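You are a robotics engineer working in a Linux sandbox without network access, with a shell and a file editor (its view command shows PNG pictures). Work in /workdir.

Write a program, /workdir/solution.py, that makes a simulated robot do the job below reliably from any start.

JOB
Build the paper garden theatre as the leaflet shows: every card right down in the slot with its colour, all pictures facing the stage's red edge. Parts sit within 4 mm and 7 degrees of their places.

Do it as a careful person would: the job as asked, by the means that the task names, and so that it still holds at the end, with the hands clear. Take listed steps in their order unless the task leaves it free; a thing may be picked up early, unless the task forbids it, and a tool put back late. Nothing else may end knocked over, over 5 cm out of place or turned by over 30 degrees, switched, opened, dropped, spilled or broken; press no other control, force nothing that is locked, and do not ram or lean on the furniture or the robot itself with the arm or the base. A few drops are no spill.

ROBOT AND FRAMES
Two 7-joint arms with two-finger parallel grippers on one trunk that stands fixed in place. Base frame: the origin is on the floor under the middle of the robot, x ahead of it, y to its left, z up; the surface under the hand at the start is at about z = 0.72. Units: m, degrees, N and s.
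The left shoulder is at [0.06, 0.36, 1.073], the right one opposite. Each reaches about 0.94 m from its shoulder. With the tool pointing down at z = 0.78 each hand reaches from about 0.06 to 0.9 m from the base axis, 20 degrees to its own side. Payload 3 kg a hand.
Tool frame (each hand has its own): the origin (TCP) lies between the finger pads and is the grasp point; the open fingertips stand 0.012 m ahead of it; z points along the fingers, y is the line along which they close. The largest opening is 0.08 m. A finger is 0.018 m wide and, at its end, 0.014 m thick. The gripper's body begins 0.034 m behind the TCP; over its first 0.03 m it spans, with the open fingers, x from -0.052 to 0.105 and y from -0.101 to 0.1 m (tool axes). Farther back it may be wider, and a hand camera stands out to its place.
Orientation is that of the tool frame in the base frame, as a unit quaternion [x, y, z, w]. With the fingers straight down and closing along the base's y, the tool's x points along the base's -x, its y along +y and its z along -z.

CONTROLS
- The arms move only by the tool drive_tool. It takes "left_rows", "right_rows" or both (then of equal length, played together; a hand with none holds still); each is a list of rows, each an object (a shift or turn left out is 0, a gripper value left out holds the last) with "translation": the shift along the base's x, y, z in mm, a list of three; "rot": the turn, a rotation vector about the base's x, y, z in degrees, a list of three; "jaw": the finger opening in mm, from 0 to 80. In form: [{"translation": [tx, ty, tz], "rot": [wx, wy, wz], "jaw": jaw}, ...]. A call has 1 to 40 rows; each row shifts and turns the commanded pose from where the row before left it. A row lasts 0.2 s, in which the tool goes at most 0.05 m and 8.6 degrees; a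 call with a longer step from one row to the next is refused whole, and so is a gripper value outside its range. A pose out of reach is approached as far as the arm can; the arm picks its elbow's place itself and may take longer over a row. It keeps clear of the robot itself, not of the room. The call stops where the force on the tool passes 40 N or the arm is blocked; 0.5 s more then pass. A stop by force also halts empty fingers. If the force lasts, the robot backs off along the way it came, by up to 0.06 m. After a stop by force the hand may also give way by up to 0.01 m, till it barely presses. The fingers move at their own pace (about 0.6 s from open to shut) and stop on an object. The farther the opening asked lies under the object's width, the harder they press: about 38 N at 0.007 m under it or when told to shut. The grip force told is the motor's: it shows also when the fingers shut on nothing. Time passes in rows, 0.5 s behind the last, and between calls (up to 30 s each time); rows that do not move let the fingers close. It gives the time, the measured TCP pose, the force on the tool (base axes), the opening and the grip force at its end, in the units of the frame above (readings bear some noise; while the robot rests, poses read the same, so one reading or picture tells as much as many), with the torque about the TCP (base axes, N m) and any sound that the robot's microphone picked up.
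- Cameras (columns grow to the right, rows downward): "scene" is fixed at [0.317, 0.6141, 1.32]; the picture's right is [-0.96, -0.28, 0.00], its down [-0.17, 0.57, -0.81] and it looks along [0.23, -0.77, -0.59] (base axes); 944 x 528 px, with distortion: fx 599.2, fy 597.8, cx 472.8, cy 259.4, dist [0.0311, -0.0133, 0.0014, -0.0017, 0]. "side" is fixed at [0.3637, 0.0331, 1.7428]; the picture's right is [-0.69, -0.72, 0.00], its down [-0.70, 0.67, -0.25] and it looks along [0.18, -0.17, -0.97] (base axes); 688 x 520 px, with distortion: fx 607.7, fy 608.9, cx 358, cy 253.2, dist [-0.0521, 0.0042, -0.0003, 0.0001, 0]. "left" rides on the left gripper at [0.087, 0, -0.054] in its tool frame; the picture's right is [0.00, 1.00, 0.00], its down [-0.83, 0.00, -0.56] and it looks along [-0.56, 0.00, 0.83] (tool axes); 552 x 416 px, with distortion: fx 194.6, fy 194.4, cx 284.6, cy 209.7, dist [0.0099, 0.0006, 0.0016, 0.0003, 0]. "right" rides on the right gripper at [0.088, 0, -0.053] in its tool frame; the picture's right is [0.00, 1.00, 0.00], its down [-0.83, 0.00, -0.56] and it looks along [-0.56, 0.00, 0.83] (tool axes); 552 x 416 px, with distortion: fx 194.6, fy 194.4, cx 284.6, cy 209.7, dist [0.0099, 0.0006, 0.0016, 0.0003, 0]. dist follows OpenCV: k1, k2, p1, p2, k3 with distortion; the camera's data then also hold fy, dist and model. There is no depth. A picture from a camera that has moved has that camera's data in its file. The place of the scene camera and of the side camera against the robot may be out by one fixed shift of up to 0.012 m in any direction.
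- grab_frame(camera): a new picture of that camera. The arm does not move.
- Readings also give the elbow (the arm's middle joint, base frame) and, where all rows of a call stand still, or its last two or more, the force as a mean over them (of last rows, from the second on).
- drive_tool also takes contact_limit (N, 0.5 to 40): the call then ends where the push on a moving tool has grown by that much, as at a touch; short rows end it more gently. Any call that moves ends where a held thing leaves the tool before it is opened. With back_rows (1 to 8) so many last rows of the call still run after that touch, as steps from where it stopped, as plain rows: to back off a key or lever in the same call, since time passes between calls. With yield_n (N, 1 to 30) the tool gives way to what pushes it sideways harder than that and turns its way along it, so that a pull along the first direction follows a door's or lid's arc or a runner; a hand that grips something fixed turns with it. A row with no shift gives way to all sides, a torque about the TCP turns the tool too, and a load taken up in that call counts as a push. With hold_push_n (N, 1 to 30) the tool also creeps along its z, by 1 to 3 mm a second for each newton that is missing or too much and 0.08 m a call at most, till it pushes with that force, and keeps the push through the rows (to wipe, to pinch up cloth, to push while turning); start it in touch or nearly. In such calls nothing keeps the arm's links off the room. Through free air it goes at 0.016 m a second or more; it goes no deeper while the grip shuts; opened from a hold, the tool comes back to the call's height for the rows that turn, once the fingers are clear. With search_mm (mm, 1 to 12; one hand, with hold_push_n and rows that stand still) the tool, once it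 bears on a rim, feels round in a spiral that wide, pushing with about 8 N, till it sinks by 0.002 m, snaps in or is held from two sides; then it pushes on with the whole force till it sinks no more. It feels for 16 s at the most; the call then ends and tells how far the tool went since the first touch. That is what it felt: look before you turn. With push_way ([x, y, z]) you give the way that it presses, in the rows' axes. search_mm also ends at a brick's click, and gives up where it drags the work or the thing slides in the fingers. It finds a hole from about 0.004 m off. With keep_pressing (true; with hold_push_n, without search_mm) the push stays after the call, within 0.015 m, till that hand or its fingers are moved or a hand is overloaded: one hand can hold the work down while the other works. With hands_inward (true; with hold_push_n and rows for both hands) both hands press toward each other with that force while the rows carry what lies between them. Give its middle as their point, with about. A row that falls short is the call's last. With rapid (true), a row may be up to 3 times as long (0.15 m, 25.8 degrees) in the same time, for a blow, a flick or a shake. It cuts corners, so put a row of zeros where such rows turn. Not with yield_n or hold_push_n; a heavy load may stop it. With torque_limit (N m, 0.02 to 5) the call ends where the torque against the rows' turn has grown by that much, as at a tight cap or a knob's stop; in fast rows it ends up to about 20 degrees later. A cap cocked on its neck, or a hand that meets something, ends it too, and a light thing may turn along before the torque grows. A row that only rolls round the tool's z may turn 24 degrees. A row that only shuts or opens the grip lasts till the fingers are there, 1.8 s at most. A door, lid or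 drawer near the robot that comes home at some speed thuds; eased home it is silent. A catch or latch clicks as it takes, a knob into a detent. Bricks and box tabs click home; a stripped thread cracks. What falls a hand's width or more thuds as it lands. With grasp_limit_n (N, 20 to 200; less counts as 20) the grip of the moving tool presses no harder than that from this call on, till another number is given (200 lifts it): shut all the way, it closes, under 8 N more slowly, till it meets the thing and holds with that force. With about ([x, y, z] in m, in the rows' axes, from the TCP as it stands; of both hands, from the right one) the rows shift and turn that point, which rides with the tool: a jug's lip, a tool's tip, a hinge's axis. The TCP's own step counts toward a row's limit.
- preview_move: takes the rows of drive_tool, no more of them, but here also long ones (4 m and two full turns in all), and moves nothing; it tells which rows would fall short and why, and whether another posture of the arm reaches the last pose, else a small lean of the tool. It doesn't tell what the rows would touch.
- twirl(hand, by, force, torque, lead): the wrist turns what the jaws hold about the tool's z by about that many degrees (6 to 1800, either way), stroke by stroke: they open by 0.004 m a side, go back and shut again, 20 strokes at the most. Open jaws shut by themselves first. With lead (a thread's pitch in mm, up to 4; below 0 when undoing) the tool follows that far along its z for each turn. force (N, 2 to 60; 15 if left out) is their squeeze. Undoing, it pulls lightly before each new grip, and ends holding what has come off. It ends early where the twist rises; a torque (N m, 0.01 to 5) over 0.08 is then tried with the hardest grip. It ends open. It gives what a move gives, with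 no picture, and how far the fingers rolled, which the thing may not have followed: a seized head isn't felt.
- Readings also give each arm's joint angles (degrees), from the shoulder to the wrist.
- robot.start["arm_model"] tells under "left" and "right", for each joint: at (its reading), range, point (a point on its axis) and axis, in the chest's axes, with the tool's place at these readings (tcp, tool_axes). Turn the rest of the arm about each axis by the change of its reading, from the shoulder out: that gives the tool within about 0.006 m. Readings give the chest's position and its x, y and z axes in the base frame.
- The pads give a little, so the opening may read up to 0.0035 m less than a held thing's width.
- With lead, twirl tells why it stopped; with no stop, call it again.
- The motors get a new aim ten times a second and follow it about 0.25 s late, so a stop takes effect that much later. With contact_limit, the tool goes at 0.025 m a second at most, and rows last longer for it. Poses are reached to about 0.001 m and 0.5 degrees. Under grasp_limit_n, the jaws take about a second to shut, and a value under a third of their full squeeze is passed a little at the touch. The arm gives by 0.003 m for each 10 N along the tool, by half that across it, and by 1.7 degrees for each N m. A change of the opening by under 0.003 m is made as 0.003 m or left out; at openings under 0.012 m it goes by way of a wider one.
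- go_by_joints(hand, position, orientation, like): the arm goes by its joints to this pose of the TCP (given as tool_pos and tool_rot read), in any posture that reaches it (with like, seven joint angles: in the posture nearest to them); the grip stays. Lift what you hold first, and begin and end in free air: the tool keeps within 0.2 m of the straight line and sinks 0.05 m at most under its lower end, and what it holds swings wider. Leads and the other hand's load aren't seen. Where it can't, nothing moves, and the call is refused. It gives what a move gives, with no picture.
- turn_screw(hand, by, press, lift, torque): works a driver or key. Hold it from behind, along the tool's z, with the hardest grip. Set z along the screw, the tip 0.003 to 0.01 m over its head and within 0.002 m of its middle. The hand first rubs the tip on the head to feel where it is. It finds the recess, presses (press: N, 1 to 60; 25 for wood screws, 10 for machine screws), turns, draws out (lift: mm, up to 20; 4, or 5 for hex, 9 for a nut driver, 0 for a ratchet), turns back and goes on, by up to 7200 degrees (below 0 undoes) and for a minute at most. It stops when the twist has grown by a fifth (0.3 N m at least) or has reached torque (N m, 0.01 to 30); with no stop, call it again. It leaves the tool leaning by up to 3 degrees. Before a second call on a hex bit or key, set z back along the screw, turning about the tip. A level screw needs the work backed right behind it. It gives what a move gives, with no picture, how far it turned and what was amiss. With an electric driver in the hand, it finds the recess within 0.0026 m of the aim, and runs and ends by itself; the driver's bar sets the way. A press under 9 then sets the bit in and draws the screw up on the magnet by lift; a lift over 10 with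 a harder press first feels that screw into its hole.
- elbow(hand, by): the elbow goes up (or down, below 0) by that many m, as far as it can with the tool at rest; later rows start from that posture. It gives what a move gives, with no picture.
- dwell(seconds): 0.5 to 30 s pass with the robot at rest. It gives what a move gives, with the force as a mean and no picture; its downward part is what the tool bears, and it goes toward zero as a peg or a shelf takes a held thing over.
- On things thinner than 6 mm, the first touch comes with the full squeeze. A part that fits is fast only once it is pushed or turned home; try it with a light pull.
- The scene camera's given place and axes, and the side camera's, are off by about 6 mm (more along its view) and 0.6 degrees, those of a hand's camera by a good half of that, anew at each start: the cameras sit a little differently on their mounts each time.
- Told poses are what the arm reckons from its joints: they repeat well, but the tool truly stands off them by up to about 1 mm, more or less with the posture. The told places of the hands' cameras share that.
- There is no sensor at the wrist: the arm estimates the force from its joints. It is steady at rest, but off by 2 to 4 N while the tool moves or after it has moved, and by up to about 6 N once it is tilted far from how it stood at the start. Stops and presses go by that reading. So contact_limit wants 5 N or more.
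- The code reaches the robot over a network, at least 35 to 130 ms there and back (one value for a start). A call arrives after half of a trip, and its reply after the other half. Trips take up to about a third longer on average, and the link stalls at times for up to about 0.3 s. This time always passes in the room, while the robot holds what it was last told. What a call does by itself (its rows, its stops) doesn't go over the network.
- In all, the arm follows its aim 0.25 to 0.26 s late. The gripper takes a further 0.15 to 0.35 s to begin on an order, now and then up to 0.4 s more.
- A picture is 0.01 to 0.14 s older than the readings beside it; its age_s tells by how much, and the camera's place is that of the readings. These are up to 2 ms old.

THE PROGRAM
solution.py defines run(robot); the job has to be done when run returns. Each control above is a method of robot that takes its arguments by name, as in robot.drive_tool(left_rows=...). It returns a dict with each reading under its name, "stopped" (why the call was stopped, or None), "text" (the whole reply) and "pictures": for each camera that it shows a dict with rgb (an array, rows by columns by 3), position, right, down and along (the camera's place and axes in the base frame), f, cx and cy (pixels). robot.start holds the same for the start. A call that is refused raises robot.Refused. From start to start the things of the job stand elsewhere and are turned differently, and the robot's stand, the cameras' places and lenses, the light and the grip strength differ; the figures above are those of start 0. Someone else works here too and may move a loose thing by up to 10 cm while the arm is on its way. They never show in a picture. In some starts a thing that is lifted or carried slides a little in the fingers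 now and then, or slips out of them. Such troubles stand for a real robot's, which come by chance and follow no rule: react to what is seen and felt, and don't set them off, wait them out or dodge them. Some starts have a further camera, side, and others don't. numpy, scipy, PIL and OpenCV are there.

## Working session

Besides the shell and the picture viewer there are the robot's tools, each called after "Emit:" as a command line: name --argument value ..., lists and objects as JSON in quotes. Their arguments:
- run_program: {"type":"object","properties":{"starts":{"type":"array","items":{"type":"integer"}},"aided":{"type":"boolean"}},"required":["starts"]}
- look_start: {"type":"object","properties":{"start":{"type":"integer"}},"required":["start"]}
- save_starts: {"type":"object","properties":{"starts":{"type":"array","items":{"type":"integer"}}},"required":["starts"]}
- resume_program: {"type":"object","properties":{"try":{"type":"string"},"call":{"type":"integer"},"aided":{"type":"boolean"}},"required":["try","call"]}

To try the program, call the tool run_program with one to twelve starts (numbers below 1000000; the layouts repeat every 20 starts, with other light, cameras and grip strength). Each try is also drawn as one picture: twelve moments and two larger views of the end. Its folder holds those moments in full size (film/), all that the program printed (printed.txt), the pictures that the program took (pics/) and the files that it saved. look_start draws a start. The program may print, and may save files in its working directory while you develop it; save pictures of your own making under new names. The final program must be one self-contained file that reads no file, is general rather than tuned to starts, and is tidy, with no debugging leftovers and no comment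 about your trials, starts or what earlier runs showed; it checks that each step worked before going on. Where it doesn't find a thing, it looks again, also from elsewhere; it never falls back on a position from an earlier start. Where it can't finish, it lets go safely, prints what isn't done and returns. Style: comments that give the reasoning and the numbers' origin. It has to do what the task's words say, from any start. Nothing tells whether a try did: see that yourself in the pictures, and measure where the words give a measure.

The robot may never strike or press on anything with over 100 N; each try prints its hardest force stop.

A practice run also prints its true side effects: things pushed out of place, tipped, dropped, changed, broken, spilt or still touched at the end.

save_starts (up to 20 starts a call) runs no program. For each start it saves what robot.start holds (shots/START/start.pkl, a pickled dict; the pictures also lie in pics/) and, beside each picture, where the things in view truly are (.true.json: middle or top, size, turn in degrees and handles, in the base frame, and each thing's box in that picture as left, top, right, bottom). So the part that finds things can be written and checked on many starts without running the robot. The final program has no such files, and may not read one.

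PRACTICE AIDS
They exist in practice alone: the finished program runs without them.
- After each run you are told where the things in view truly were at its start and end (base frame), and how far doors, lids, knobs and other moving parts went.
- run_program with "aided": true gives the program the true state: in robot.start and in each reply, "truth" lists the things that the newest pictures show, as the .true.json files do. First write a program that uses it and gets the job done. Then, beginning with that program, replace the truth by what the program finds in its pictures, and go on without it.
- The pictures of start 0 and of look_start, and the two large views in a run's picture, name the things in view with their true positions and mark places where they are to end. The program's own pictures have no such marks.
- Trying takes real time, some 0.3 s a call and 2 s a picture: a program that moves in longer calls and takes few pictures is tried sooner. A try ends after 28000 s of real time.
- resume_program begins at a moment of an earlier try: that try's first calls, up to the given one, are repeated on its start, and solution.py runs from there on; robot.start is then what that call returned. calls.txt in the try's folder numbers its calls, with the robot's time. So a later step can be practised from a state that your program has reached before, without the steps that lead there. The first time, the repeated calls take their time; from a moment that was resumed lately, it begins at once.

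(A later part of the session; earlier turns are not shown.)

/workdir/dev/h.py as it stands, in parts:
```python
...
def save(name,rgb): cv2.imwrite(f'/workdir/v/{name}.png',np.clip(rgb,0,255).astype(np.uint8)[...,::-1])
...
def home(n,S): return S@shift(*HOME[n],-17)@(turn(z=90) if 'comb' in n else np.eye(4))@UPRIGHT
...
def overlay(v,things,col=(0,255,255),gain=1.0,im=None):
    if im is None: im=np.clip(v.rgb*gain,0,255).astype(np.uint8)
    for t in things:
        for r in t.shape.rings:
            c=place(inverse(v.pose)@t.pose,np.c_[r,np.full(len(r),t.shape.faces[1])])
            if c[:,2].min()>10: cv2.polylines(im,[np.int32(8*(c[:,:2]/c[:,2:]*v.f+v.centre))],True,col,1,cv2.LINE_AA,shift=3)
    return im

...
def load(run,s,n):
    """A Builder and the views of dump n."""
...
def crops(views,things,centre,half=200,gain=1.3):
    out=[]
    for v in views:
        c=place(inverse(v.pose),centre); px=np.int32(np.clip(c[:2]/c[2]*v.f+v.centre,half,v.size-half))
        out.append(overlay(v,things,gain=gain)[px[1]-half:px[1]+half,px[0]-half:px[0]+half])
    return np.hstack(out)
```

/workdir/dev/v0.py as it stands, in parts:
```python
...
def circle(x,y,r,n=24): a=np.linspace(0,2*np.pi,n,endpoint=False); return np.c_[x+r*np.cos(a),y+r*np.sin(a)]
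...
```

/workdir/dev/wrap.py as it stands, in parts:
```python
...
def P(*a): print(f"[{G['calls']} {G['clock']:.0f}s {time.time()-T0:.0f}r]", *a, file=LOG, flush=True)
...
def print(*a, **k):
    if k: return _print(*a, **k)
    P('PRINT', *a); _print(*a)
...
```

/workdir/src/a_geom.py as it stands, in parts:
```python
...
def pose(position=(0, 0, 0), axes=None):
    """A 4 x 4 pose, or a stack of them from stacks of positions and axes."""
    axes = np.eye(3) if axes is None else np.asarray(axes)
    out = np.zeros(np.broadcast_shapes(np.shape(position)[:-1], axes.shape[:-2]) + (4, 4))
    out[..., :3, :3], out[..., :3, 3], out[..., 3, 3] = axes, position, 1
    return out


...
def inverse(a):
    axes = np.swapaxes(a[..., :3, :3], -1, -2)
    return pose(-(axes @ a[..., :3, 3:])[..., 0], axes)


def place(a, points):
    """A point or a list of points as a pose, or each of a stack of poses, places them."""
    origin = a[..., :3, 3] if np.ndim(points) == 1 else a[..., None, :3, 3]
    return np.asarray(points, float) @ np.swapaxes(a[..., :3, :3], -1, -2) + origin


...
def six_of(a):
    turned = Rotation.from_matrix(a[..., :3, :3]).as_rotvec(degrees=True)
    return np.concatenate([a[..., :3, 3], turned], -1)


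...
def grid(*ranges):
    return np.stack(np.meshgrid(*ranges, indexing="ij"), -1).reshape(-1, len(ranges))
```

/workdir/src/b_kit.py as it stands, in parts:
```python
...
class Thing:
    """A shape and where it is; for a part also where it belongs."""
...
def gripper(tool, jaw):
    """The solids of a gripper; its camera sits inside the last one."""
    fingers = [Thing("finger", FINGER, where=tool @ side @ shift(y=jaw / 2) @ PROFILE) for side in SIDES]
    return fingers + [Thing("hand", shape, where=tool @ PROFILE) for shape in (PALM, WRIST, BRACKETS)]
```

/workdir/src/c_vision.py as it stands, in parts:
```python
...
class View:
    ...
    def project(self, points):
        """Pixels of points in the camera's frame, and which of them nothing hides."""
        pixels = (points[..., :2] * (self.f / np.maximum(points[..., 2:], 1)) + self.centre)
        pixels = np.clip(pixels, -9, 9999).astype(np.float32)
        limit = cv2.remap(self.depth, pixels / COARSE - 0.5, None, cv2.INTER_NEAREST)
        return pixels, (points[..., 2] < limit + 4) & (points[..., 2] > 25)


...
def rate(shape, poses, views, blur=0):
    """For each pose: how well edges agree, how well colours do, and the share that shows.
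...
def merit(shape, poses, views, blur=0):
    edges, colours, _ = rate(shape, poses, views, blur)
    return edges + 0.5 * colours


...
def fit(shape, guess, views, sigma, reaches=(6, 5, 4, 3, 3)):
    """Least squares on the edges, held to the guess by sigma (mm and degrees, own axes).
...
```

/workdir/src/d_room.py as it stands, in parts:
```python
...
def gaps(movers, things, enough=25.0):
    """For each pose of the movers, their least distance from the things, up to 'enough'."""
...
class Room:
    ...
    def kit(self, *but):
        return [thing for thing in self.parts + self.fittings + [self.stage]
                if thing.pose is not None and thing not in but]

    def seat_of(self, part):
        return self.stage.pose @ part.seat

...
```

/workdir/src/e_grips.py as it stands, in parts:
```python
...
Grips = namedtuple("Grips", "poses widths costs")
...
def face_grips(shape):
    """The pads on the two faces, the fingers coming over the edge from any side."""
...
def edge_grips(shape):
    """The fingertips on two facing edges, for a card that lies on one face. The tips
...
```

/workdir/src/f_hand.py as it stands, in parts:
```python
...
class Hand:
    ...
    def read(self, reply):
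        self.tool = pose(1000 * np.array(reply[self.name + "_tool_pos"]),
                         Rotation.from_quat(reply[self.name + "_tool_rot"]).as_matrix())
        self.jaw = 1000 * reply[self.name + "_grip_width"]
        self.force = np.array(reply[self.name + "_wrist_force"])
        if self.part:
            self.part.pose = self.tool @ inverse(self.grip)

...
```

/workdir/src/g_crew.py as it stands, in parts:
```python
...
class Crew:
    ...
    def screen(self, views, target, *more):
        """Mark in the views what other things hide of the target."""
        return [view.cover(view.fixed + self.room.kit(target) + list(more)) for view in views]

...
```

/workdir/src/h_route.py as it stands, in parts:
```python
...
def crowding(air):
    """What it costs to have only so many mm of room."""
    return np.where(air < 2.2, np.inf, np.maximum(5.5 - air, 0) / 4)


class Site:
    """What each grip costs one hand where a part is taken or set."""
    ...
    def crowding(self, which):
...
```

```bash
cd /workdir; python3 - <<'E'
exec(open('/workdir/dev/h.py').read())
B,views,part,D=load(14,1,49)
g=D['guess']; c=place(g,part.shape.middle); B.screen(views,part)
tr=home('backdrop',B.room.stage.pose); print(six_of(inverse(tr)@g), six_of(B.room.stage.pose))
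for name,w in (('guess',g),('out',D['out']),('fitguess',fit(part.shape,g,views,(5,)*6)[0]),('sq',fit(part.shape,g,views,(5,5,5,.02,.02,.02))[0]),('tr',tr)):
    print(name, six_of(inverse(tr)@w), np.array(rate(part.shape,w[None],views)).T, [merit(part.shape,w[None],[v]) for v in views])
for p in B.room.parts[10:]: print(p.name, six_of(inverse(home(p.name,B.room.stage.pose))@p.pose))
a=crops(views,[Thing('a',part.shape,where=g)],c,190); b=crops(views,[Thing('a',part.shape,where=D['out'])],c,190)
save('a',np.hstack([a,b]))
E
sed -n 398,407p runs/014_start1/calls.txt
```

```text
[-0.03 -0.78  0.39 -0.    0.22 -0.  ] [758.68 -20.11 743.71   0.07   0.09  -0.19]
guess [-0.03 -0.78  0.39 -0.    0.22 -0.  ] [[0.21 0.49 0.27]] [array([0.22], dtype=float32), array([0.69], dtype=float32)]
out [ 4.56  1.81 -3.76  2.57  5.06 -3.84] [[0.64 0.39 0.44]] [array([0.62], dtype=float32), array([0.75], dtype=float32)]
fitguess [-1.43 -1.77 -1.18  0.27 -0.12 -0.04] [[0.22 0.5  0.25]] [array([0.26], dtype=float32), array([0.7], dtype=float32)]
sq [-1.29 -2.06 -1.08  0.    0.2  -0.  ] [[0.23 0.51 0.26]] [array([0.27], dtype=float32), array([0.72], dtype=float32)]
tr [0. 0. 0. 0. 0. 0.] [[0.46 0.47 0.26]] [array([0.37], dtype=float32), array([0.98], dtype=float32)]
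backdrop [-0.03 -0.78  0.39 -0.    0.22 -0.  ]
green arch [-0.11  0.24  1.33  0.    0.23 -0.  ]
yellow arch [ 0.48 -0.05  0.95  0.    0.43 -0.  ]
purple arch [ 0.28  0.31  0.27  0.   -0.02 -0.  ]
pink arch [-0.1   0.37  0.39  0.    0.11  0.  ]
right comb [ 13.55  -0.5  -45.26  -0.     0.25   0.  ]
left comb [15.77  1.07 43.7   0.    0.19  0.  ]
sign [ 0.18 -0.98 -2.4  -0.   -1.3  -0.  ]
398 684.6 s drive_tool
399 689.6 s drive_tool
400 690.7 s drive_tool
401 691.9 s drive_tool
402 694.5 s drive_tool
403 695.6 s drive_tool
404 698.8 s drive_tool
405 700.7 s drive_tool
406 702.1 s drive_tool
407 703.4 s drive_tool
```

View /workdir/v/a.png

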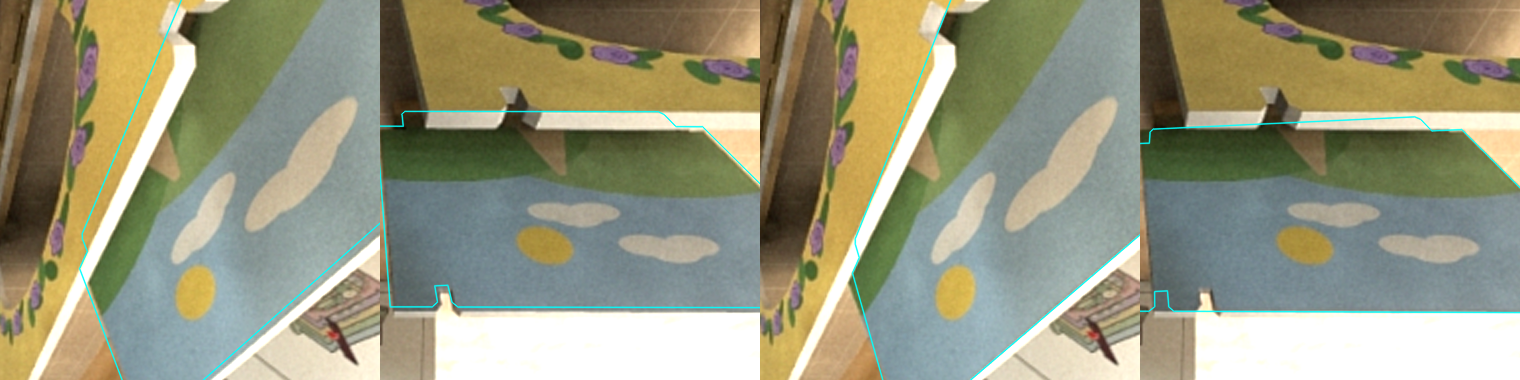

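```bash
cd /workdir; python3 - <<'E'
exec(open('/workdir/dev/h.py').read())
B,views,part,D=load(14,1,49)
B.screen(views,part); tr=home('backdrop',B.room.stage.pose); ims=[]
for v in views:
    im=overlay(v,[]); pts=part.shape.edges['fine'][0]; at=place(inverse(v.pose)@tr,np.c_[pts,np.full(len(pts),1.5)]); px,sh=v.project(at[None])
    for p,s in zip(px[0],sh[0]): cv2.circle(im,(int(p[0]),int(p[1])),3,(0,255,0) if s else (255,0,0),-1)
    ims.append(im); print(v.pose[:3,3]-place(tr,part.shape.middle))
save('a',cv2.resize(np.hstack(ims),None,fx=.65,fy=.65,interpolation=cv2.INTER_AREA))
E
```

```text
[-96.71  74.12 124.54]
[-92.35 -84.14 124.06]
```

View /workdir/v/a.png

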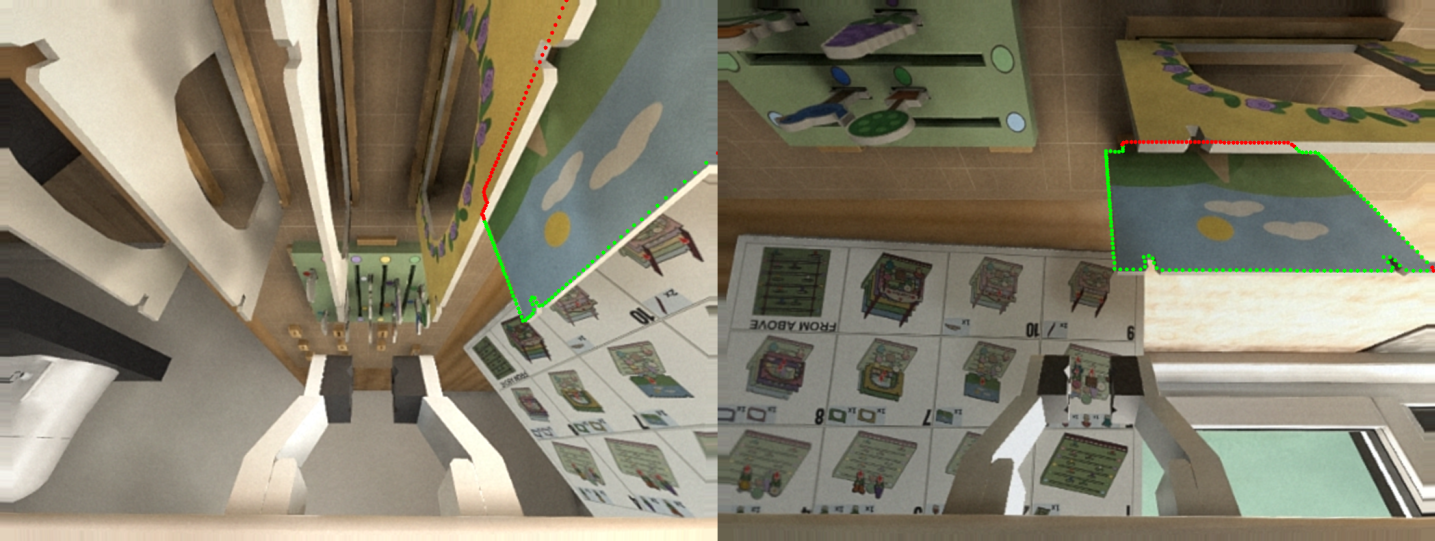

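```bash
cd /workdir; grep -n "STOP" runs/014_start14/log.txt | cut -c1-200 | head -4; grep -B3 -A8 'slipped' runs/014_start17/log.txt | cut -c1-240; python3 - <<'E'
exec(open('/workdir/dev/h.py').read())
B,views,part,D=load(14,14,65)
print(six_of(B.room.stage.pose))
grips=Grips(*map(np.concatenate, zip(face_grips(part.shape), edge_grips(part.shape))))
things=B.room.kit(part)+B.room.furniture
for h in B.hands:
    p=Site(h,part,part.pose,grips,things,False); s=Site(h,part,B.room.seat_of(part),grips,things,True); i=np.arange(len(grips.poses))
    a=np.isfinite(p.costs); b=np.isfinite(s.costs); j=i[a&b]; c=np.isfinite(p.crowding(j)); d=np.isfinite(s.crowding(j))
    print(h.name,a.sum(),b.sum(),len(j),c.sum(),d.sum(),(c&d).sum())
    k=j[c][np.argsort((p.costs+s.costs+grips.costs)[j[c]])[:3]]
    for q in k:
        print(six_of(grips.poses[q]), [(t.name,round(float(g),1)) for t in things for g in gaps(gripper(s.tools[q][None],15),[t],7.) if g<5])
E
cp runs/014_start14/film/11_*.png v/b.png; python3 -c "
import cv2,numpy as np,glob
a=cv2.imread(glob.glob('/workdir/runs/014_start14/film/11_*')[0]); b=cv2.imread(glob.glob('/workdir/runs/014_start14/film/10_*')[0]); print(a.shape)
import os
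f=sorted(glob.glob('/workdir/runs/014_start17/p[0-9]*.png'))[-2:]
c=np.hstack([cv2.imread(x) for x in f]); ab=np.hstack([b,a]); ab=cv2.resize(ab,(c.shape[1],int(ab.shape[0]*c.shape[1]/ab.shape[1])))
cv2.imwrite('/workdir/v/a.png',np.vstack([ab,c]))"
```

```text
40:[179 322s 389r] STOP right stopped in row 1 (right hand): the force on the tool passed its limit at 54 N (the readings are None [ 417.2 -364.4  784. ] [-0.7, 0.3, 0.4] 0.0025
44:[191 340s 415r] STOP right stopped in row 3 (right hand): the force on the tool changed by as much as was asked; the comma None [576.3   6.2 800.9] [1.3, -1.5, 0.6] 0.0025
61:[248 425s 505r] STOP right stopped in row 1 (right hand): the force on the tool passed its limit at 40 N (the readings are None [ 415.7 -290.8  779.6] [0.7, 0.9, -0.7] 0.005
146:[531 895s 1070r] STOP right stopped in row 13 (right hand): the arm was blocked; the commanded pose is now the measured one None [ 453.2 -169.1  883.4] [2.7, -1.0, 0.2] 0.0149
[567 931s 1045r]   lift [-0.6 -1.8  1.8] [ 0.8 -0.9 -0.6]
[567 931s 1045r]   took left comb jaw 2.2 [-0.2  0.  -0.5  0.   0.2  0. ] [8.9, 27.3, 3.4, 131.7, -2.7, 21.1, 14.6] err [-0.  -0.4 -0.5] true yaw 0.0 tilt 0 z [0.752, 0.784]
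[568 933s 1047r] STOP left stopped in row 5 (left hand): the held thing left the tool; the commanded pose is now the measu None [566.7 245.1 886.7] [-0.8, -0.9, -1.5] 0.0
[568 933s 1047r] PRINT the left comb slipped out of the left hand; looking again
[582 967s 1081r]   measure 75 left comb [ 0.2 -0.3 -0.  -0.  -0.2  0. ] e0.81 c0.77 v0.69 [1.0, 1.1, 0.81, 0.8, 1.14, 1.15] err [ 0.3 -0.2 -1.2] true yaw 0.0 tilt 117 z [0.726, 0.743]
[582 967s 1088r] PRINT there is no way to get the left comb from where it is into its slot; looking again
[582 967s 1095r] PRINT there is no way to get the left comb from where it is into its slot; looking again
[582 967s 1103r] PRINT there is no way to get the left comb from where it is into its slot; looking again
[582 967s 1111r] PRINT there is no way to get the left comb from where it is into its slot; looking again
[582 967s 1118r] PRINT there is no way to get the left comb from where it is into its slot; looking again
[582 967s 1125r] PRINT there is no way to get the left comb from where it is into its slot; looking again
[582 967s 1132r] PRINT there is no way to get the left comb from where it is into its slot; looking again
[560.59 -23.72 742.75  -0.03   0.09   0.01]
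right 952 1332 952 375 0 0
[  0. 109.   0.  90.   0.   0.] [('purple arch', 1.2)]
[  7.63 109.     0.    90.     0.     0.  ] [('purple arch', 1.2)]
[ -7.63 109.     0.    90.     0.     0.  ] [('purple arch', 1.2)]
left 1743 1244 1218 792 13 0
[   0.    109.      0.      0.   -127.28  127.28] [('purple arch', 1.2)]
[   7.63  109.      0.      0.   -127.28  127.28] [('purple arch', 1.2)]
[  -7.63  109.      0.      0.   -127.28  127.28] [('purple arch', 1.2)]
(400, 640, 3)
```

View /workdir/v/a.png

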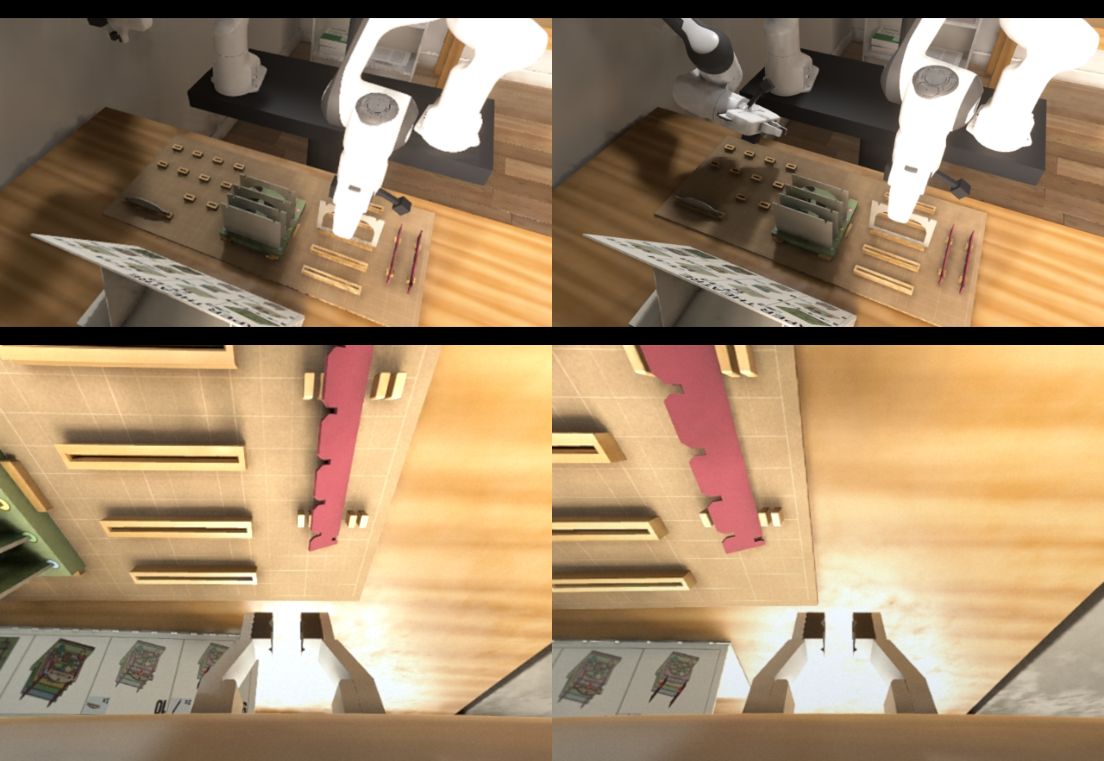

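```bash
cd /workdir; grep -A9 'route purple' runs/014_start14/log.txt | cut -c1-200; grep -E "route (back|green|yell|purp|pink|right|left)|HOME (back|green|yell|purp|pink|right)" runs/014_start17/log.txt | cut -c1-110;  python3 - <<'E'
exec(open('/workdir/dev/h.py').read())
B,views,part,D=load(14,17,75); S=B.room.stage.pose
def ortho(v,z,x0,x1,y0,y1,k=3):
    g=grid(np.arange(x0,x1,1/k),np.arange(y0,y1,1/k)); P=place(inverse(v.pose)@S,np.c_[g,np.full(len(g),z)])
    px=np.float32(P[:,:2]/P[:,2:]*v.f+v.centre).reshape(int((x1-x0)*k),-1,2); im=cv2.remap(v.rgb,px,None,cv2.INTER_LINEAR)
    for x in range(x0,x1,10): cv2.line(im,(0,(x-x0)*k),(8,(x-x0)*k),(0,0,255)); cv2.putText(im,str(x),(9,(x-x0)*k+3),0,.3,(0,0,255))
    for y in range(y0,y1,10): cv2.line(im,((y-y0)*k,0),((y-y0)*k,8),(0,0,255))
    return im
print([ (v.pose[:3,3]-S[:3,3]).round() for v in views])
save('a',np.hstack([ortho(v,-7,-120,60,290,380) for v in views[1:]]))
E
```

```text
[479 783s 969r] route purple arch left(0,109) z[ 0. -1.  0.] w3 t0 T0
[485 795s 976r]   measure 61 purple arch [-2.2  0.2  0.9 -0.  -0.1  0. ] e0.75 c0.14 v0.67 [0.73, 0.82] err [-0.2  0.1  0.3] true yaw -90.0 tilt 0 z [0.726, 0.839]
[487 798s 978r]   measure 62 purple arch [-0.   0.1 -0.2  0.  -0.  -0. ] e0.78 c0.14 v0.70 [0.72, 0.84, 0.76] err [-0.   0.1  0.4] true yaw -90.0 tilt 0 z [0.726, 0.839]
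[493 811s 987r]   lift [ 1.3  0.7 -1. ] [-0.6  0.8  0.3]
[493 811s 987r]   took purple arch jaw 2.3 [-0.   0.   0.2  0.   0.3  0. ] [48.0, 0.1, -20.5, 157.0, -0.4, 23.0, -62.3] err [-0.3 -0.   0.5] true yaw -90.0 tilt 0 z [0.751, 0.864]
[497 817s 994r]   register 63 True [560.59, -23.72, 742.75, -0.03, 0.09, 0.01] e0.71
[502 824s 1004r]   sink 1.6 [-0.8  0.3] [2.0, 0.8, 1.3] err [-0.3  0.3 -0. ] true yaw -90.0 tilt 0 z [0.731, 0.845]
[508 832s 1011r]   measure 64 purple arch [-0.1  0.4  0.1  2.5 -0.  -0. ] e0.75 c0.23 v0.80 [0.77, 0.83] err [ 0.1  0.2 -0.2] true yaw -90.0 tilt 3 z [0.73, 0.843]
[508 832s 1011r] HOME purple arch [2.6 2.5]
[508 832s 1019r] route pink arch left(0,109) z[ 0. -1.  0.] w3 t0 > right(0,7) z[0. 1. 0.] w3 t0 > left(69,106) z[-0.9 -0.5  0. ] w3 t0 T3
[379 621s 753r] route backdrop left(0,88) z[ 0. -1.  0.] w3 t0 T0
[410 672s 795r] HOME backdrop [2.5 3.4]
[410 672s 801r] route green arch left(31,106) z[-0.5 -0.9  0. ] w3 t0 T4
[439 723s 856r] HOME green arch [1.1 0. ]
[439 723s 858r] route yellow arch left(0,109) z[ 0. -1.  0.] w3 t0 T0
[469 768s 900r] HOME yellow arch [1. 0.]
[469 768s 902r] route purple arch left(0,109) z[ 0. -1.  0.] w3 t0 T0
[498 814s 945r] HOME purple arch [0.5 0. ]
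[498 814s 947r] route pink arch left(0,109) z[ 0. -1.  0.] w3 t0 T0
[527 859s 987r] HOME pink arch [0.4 0. ]
[527 859s 989r] route right comb left(-13,28) z[ 0. -1.  0.] w3 t0 T0
[554 906s 1026r] HOME right comb [1.1 0. ]
[554 906s 1027r] route left comb left(-13,28) z[ 0. -1.  0.] w3 t0 T0
[array([-76., 276., 226.]), array([-12., 428., 204.]), array([ 95., 209., 167.]), array([-183.,  186.,  118.]), array([-55., 296., 152.]), array([-47., 412., 135.])]
```

View /workdir/v/a.png

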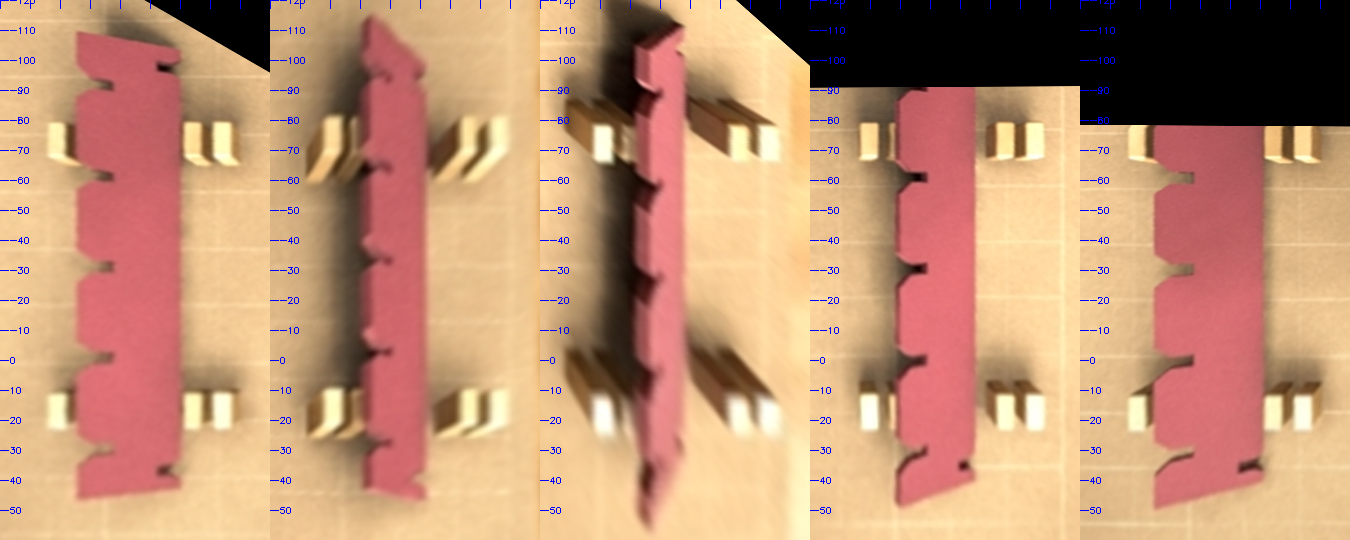

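```bash
cd /workdir; sed -n 522,532p runs/014_start14/calls.txt | tr '\n' ';'; cat dev/kin.py | head -50; cat > solution.py <<'E'
import numpy as np
def run(robot):
    r=robot.start
    for h in ('left','right'): print(h, r[h+'_tool_pos'], r[h+'_tool_rot'], r[h+'_joint angles'], r[h+'_elbow'])
    print(r['stopped'])
    print([j['range'] for j in robot.start['arm_model']['right']['joints']] if 'joints' in robot.start.get('arm_model',{}).get('right',{}) else robot.start.get('arm_model',{}).get('right',{}).get('range'))
    for t in ([0,0,40],[0,-40,0],[40,0,0],[0,40,0]):
        p=robot.preview_move(right_rows=[{'translation':t}]); print(t, {k:v for k,v in p.items() if k not in ('pictures',) and not k.startswith(('left','right','chest'))})
E
```

```text
522 864.1 s drive_tool;523 865.7 s drive_tool;524 872.1 s drive_tool;525 873.9 s drive_tool;526 881.3 s drive_tool;527 881.4 s grab_frame;528 890.1 s drive_tool;529 891.1 s drive_tool;530 891.3 s grab_frame;531 894.8 s drive_tool;532 896.4 s drive_tool;import sys; sys.path.insert(0,'/workdir/dev')
from lib import *
from base import ori
from scipy.spatial.transform import Rotation as Rot
np.set_printoptions(precision=3,suppress=True,linewidth=200)
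d=load(0)
for h in ('left','right'):
    m=d['arm_model'][h]; P=np.array(m['point']); A=np.array(m['axis']); T=np.array(m['tcp']); X=np.array(m['tool_axes'])
    print(h,np.linalg.norm(P[3]-P[1]),np.linalg.norm(P[4]-P[3]),X@(P[5]-T),X@(P[6]-T))
def stretch(h,p,R):
    S=np.array([0.06,0.36 if h=='left' else -0.36,1.073]); z=R.apply([0,0,1]); F=np.array(p)-0.207*z-S
    a=F@z; r=np.linalg.norm(F-a*z); return np.hypot(a,r-0.088)
if __name__=='__main__':
    print(stretch('right',[0.9306,-0.1804,0.9798],ori(-13.9,30)),stretch('right',[0.8995,-0.3109,0.9798],ori(-13.9,30)),stretch('right',[0.9298,-0.1773,0.979],ori(-13.9,30)),stretch('left',[0.846,0.308,0.78],ori(0,0)))
    lay=sorted({(0,0),(.15,.1),(.1,-.1),(.15,-.05),(.05,.05),(.05,0),(.05,-.05),(-.05,0),(.05,-.1),(0,.1),(0,-.1),(.15,.05),(.15,-.1),(.15,0),(.1,.1)})
    for dx,dy in lay:
        o=f'{dx:5} {dy:5} '
        for h,sg in (('left',1),('right',-1)):
            for off,lean in ((0,0),(0.04,0),(0.04,20),(0.045,35)):
                R=ori(-90*sg,lean)
                o+=f" {stretch(h,[0.692+dx,0.08+dy+sg*off,0.83],R):.3f}/{stretch(h,[0.672+dx,-0.12+dy+sg*off,0.83],R):.3f}"
            o+=' |'
        print(o)
    print('combs')
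    for dx,dy in lay:
        o=f'{dx:5} {dy:5} '
        for h,sg in (('left',1),('right',-1)):
            for off,lean in ((0,0),(0.0,20),(0.015,35)):
                R=ori(0,lean)
                o+=f" {stretch(h,[0.58+dx-off,0.24+dy,0.75],R):.3f}/{stretch(h,[0.612+dx-off,-0.12+dy-sg*0.057,0.855],R):.3f}"
            o+=' |'
        print(o,f"sign {stretch('right',[0.685+dx,-0.43+dy,0.75],ori(90,0)):.3f} tree {stretch('right',[0.615+dx,-0.26+dy,0.78],ori(90,0)):.3f} {stretch('right',[0.657+dx,-0.104+dy,0.78],ori(90,0)):.3f} {stretch('right',[0.657+dx,-0.104+dy,0.78],ori(90,15)):.3f} {stretch('right',[0.657+dx,-0.104+dy,0.78],ori(90,25)):.3f}")
```

Emit:
resume_program --try "014_start14" --call 531

```text
start 14: the program ran to its end; ended at 895 s after 4 calls; force stops 2, the hardest at 54 N; side effects: pt scene4 is still touched; picture: runs/015_start14/film.png
truly, at the start (base frame, m): card rose middle [0.415, -0.16, 0.756], turned -90.0 degrees; card tulip middle [0.415, -0.228, 0.757], turned -90.0 degrees; card daisy middle [0.415, -0.296, 0.757], turned -90.0 degrees; card lupin middle [0.415, -0.364, 0.758], turned -90.0 degrees; card toadstool middle [0.49, -0.16, 0.75], turned -90.0 degrees; card bird middle [0.49, -0.228, 0.753], turned -90.0 degrees; card butterfly middle [0.49, -0.296, 0.756], turned -90.0 degrees; card watering can middle [0.49, -0.364, 0.747], turned -90.0 degrees; card clipped tree middle [0.565, -0.16, 0.758], turned -90.0 degrees; card gate middle [0.565, -0.228, 0.749], turned -90.0 degrees; card backdrop middle [0.642, 0.18, 0.782], turned -90.0 degrees; card arch middle [0.468, 0.18, 0.782], turned -90.0 degrees; card arch middle [0.584, 0.18, 0.782], turned -90.0 degrees; card arch middle [0.41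, 0.18, 0.782], turned -90.0 degrees; card arch middle [0.526, 0.18, 0.782], turned -90.0 degrees; card comb middle [0.53, 0.295, 0.742], turned 0.0 degrees
truly, at the end (base frame, m): card rose middle [0.516, -0.065, 0.76], turned -90.0 degrees; card tulip middle [0.545, -0.06, 0.761], turned -90.0 degrees; card daisy middle [0.546, 0.012, 0.761], turned -90.0 degrees; card lupin middle [0.576, 0.003, 0.762], turned -90.0 degrees; card toadstool middle [0.483, 0.022, 0.754], turned -90.0 degrees; card bird middle [0.606, -0.041, 0.757], turned -90.0 degrees; card butterfly middle [0.576, -0.05, 0.76], turned -90.0 degrees; card watering can middle [0.483, -0.074, 0.751], turned -90.0 degrees; card clipped tree middle [0.606, -0.008, 0.762], turned -90.0 degrees; card gate middle [0.516, -0.024, 0.753], turned -91.0 degrees; card backdrop middle [0.621, -0.024, 0.786], turned -90.0 degrees; card arch middle [0.591, -0.023, 0.786], turned -90.0 degrees; card arch middle [0.561, -0.023, 0.786], turned -90.0 degrees; card arch middle [0.528, -0.024, 0.787], turned -90.0 degrees; card arch middle [0.437, -0.074, 0.873], turned 0.0 degrees; card comb middle [0.531, 0.292, 0.742], turned 0.0 degrees
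left [0.4369, -0.0225, 0.8728] [-0.33, 0.627, -0.625, -0.327] [47.9, 30.2, -20.8, 138.1, 121.4, 91.8, -18.0] [0.233, 0.2121, 1.307]
right [0.453, -0.1693, 0.8834] [0.36, 0.682, 0.559, -0.305] [-83.5, 76.9, 69.7, 151.9, 9.8, 23.9, 28.6] [0.1731, -0.6628, 1.1169]
stopped in row 13 (right hand): the arm was blocked; the commanded pose is now the measured one
[[-164.0, 164.0], [-99.0, 99.0], [-164.0, 164.0], [6.0, 174.0], [-164.0, 164.0], [-33.0, 179.0], [-209.0, 119.0]]
[0, 0, 40] {'stopped': None, 'text': 'every row is in reach', 'every row is in reach': ''}
[0, -40, 0] {'stopped': None, 'text': 'every row is in reach', 'every row is in reach': ''}
[40, 0, 0] {'stopped': None, 'text': 'every row is in reach', 'every row is in reach': ''}
[0, 40, 0] {'stopped': None, 'text': 'every row is in reach', 'every row is in reach': ''}
```

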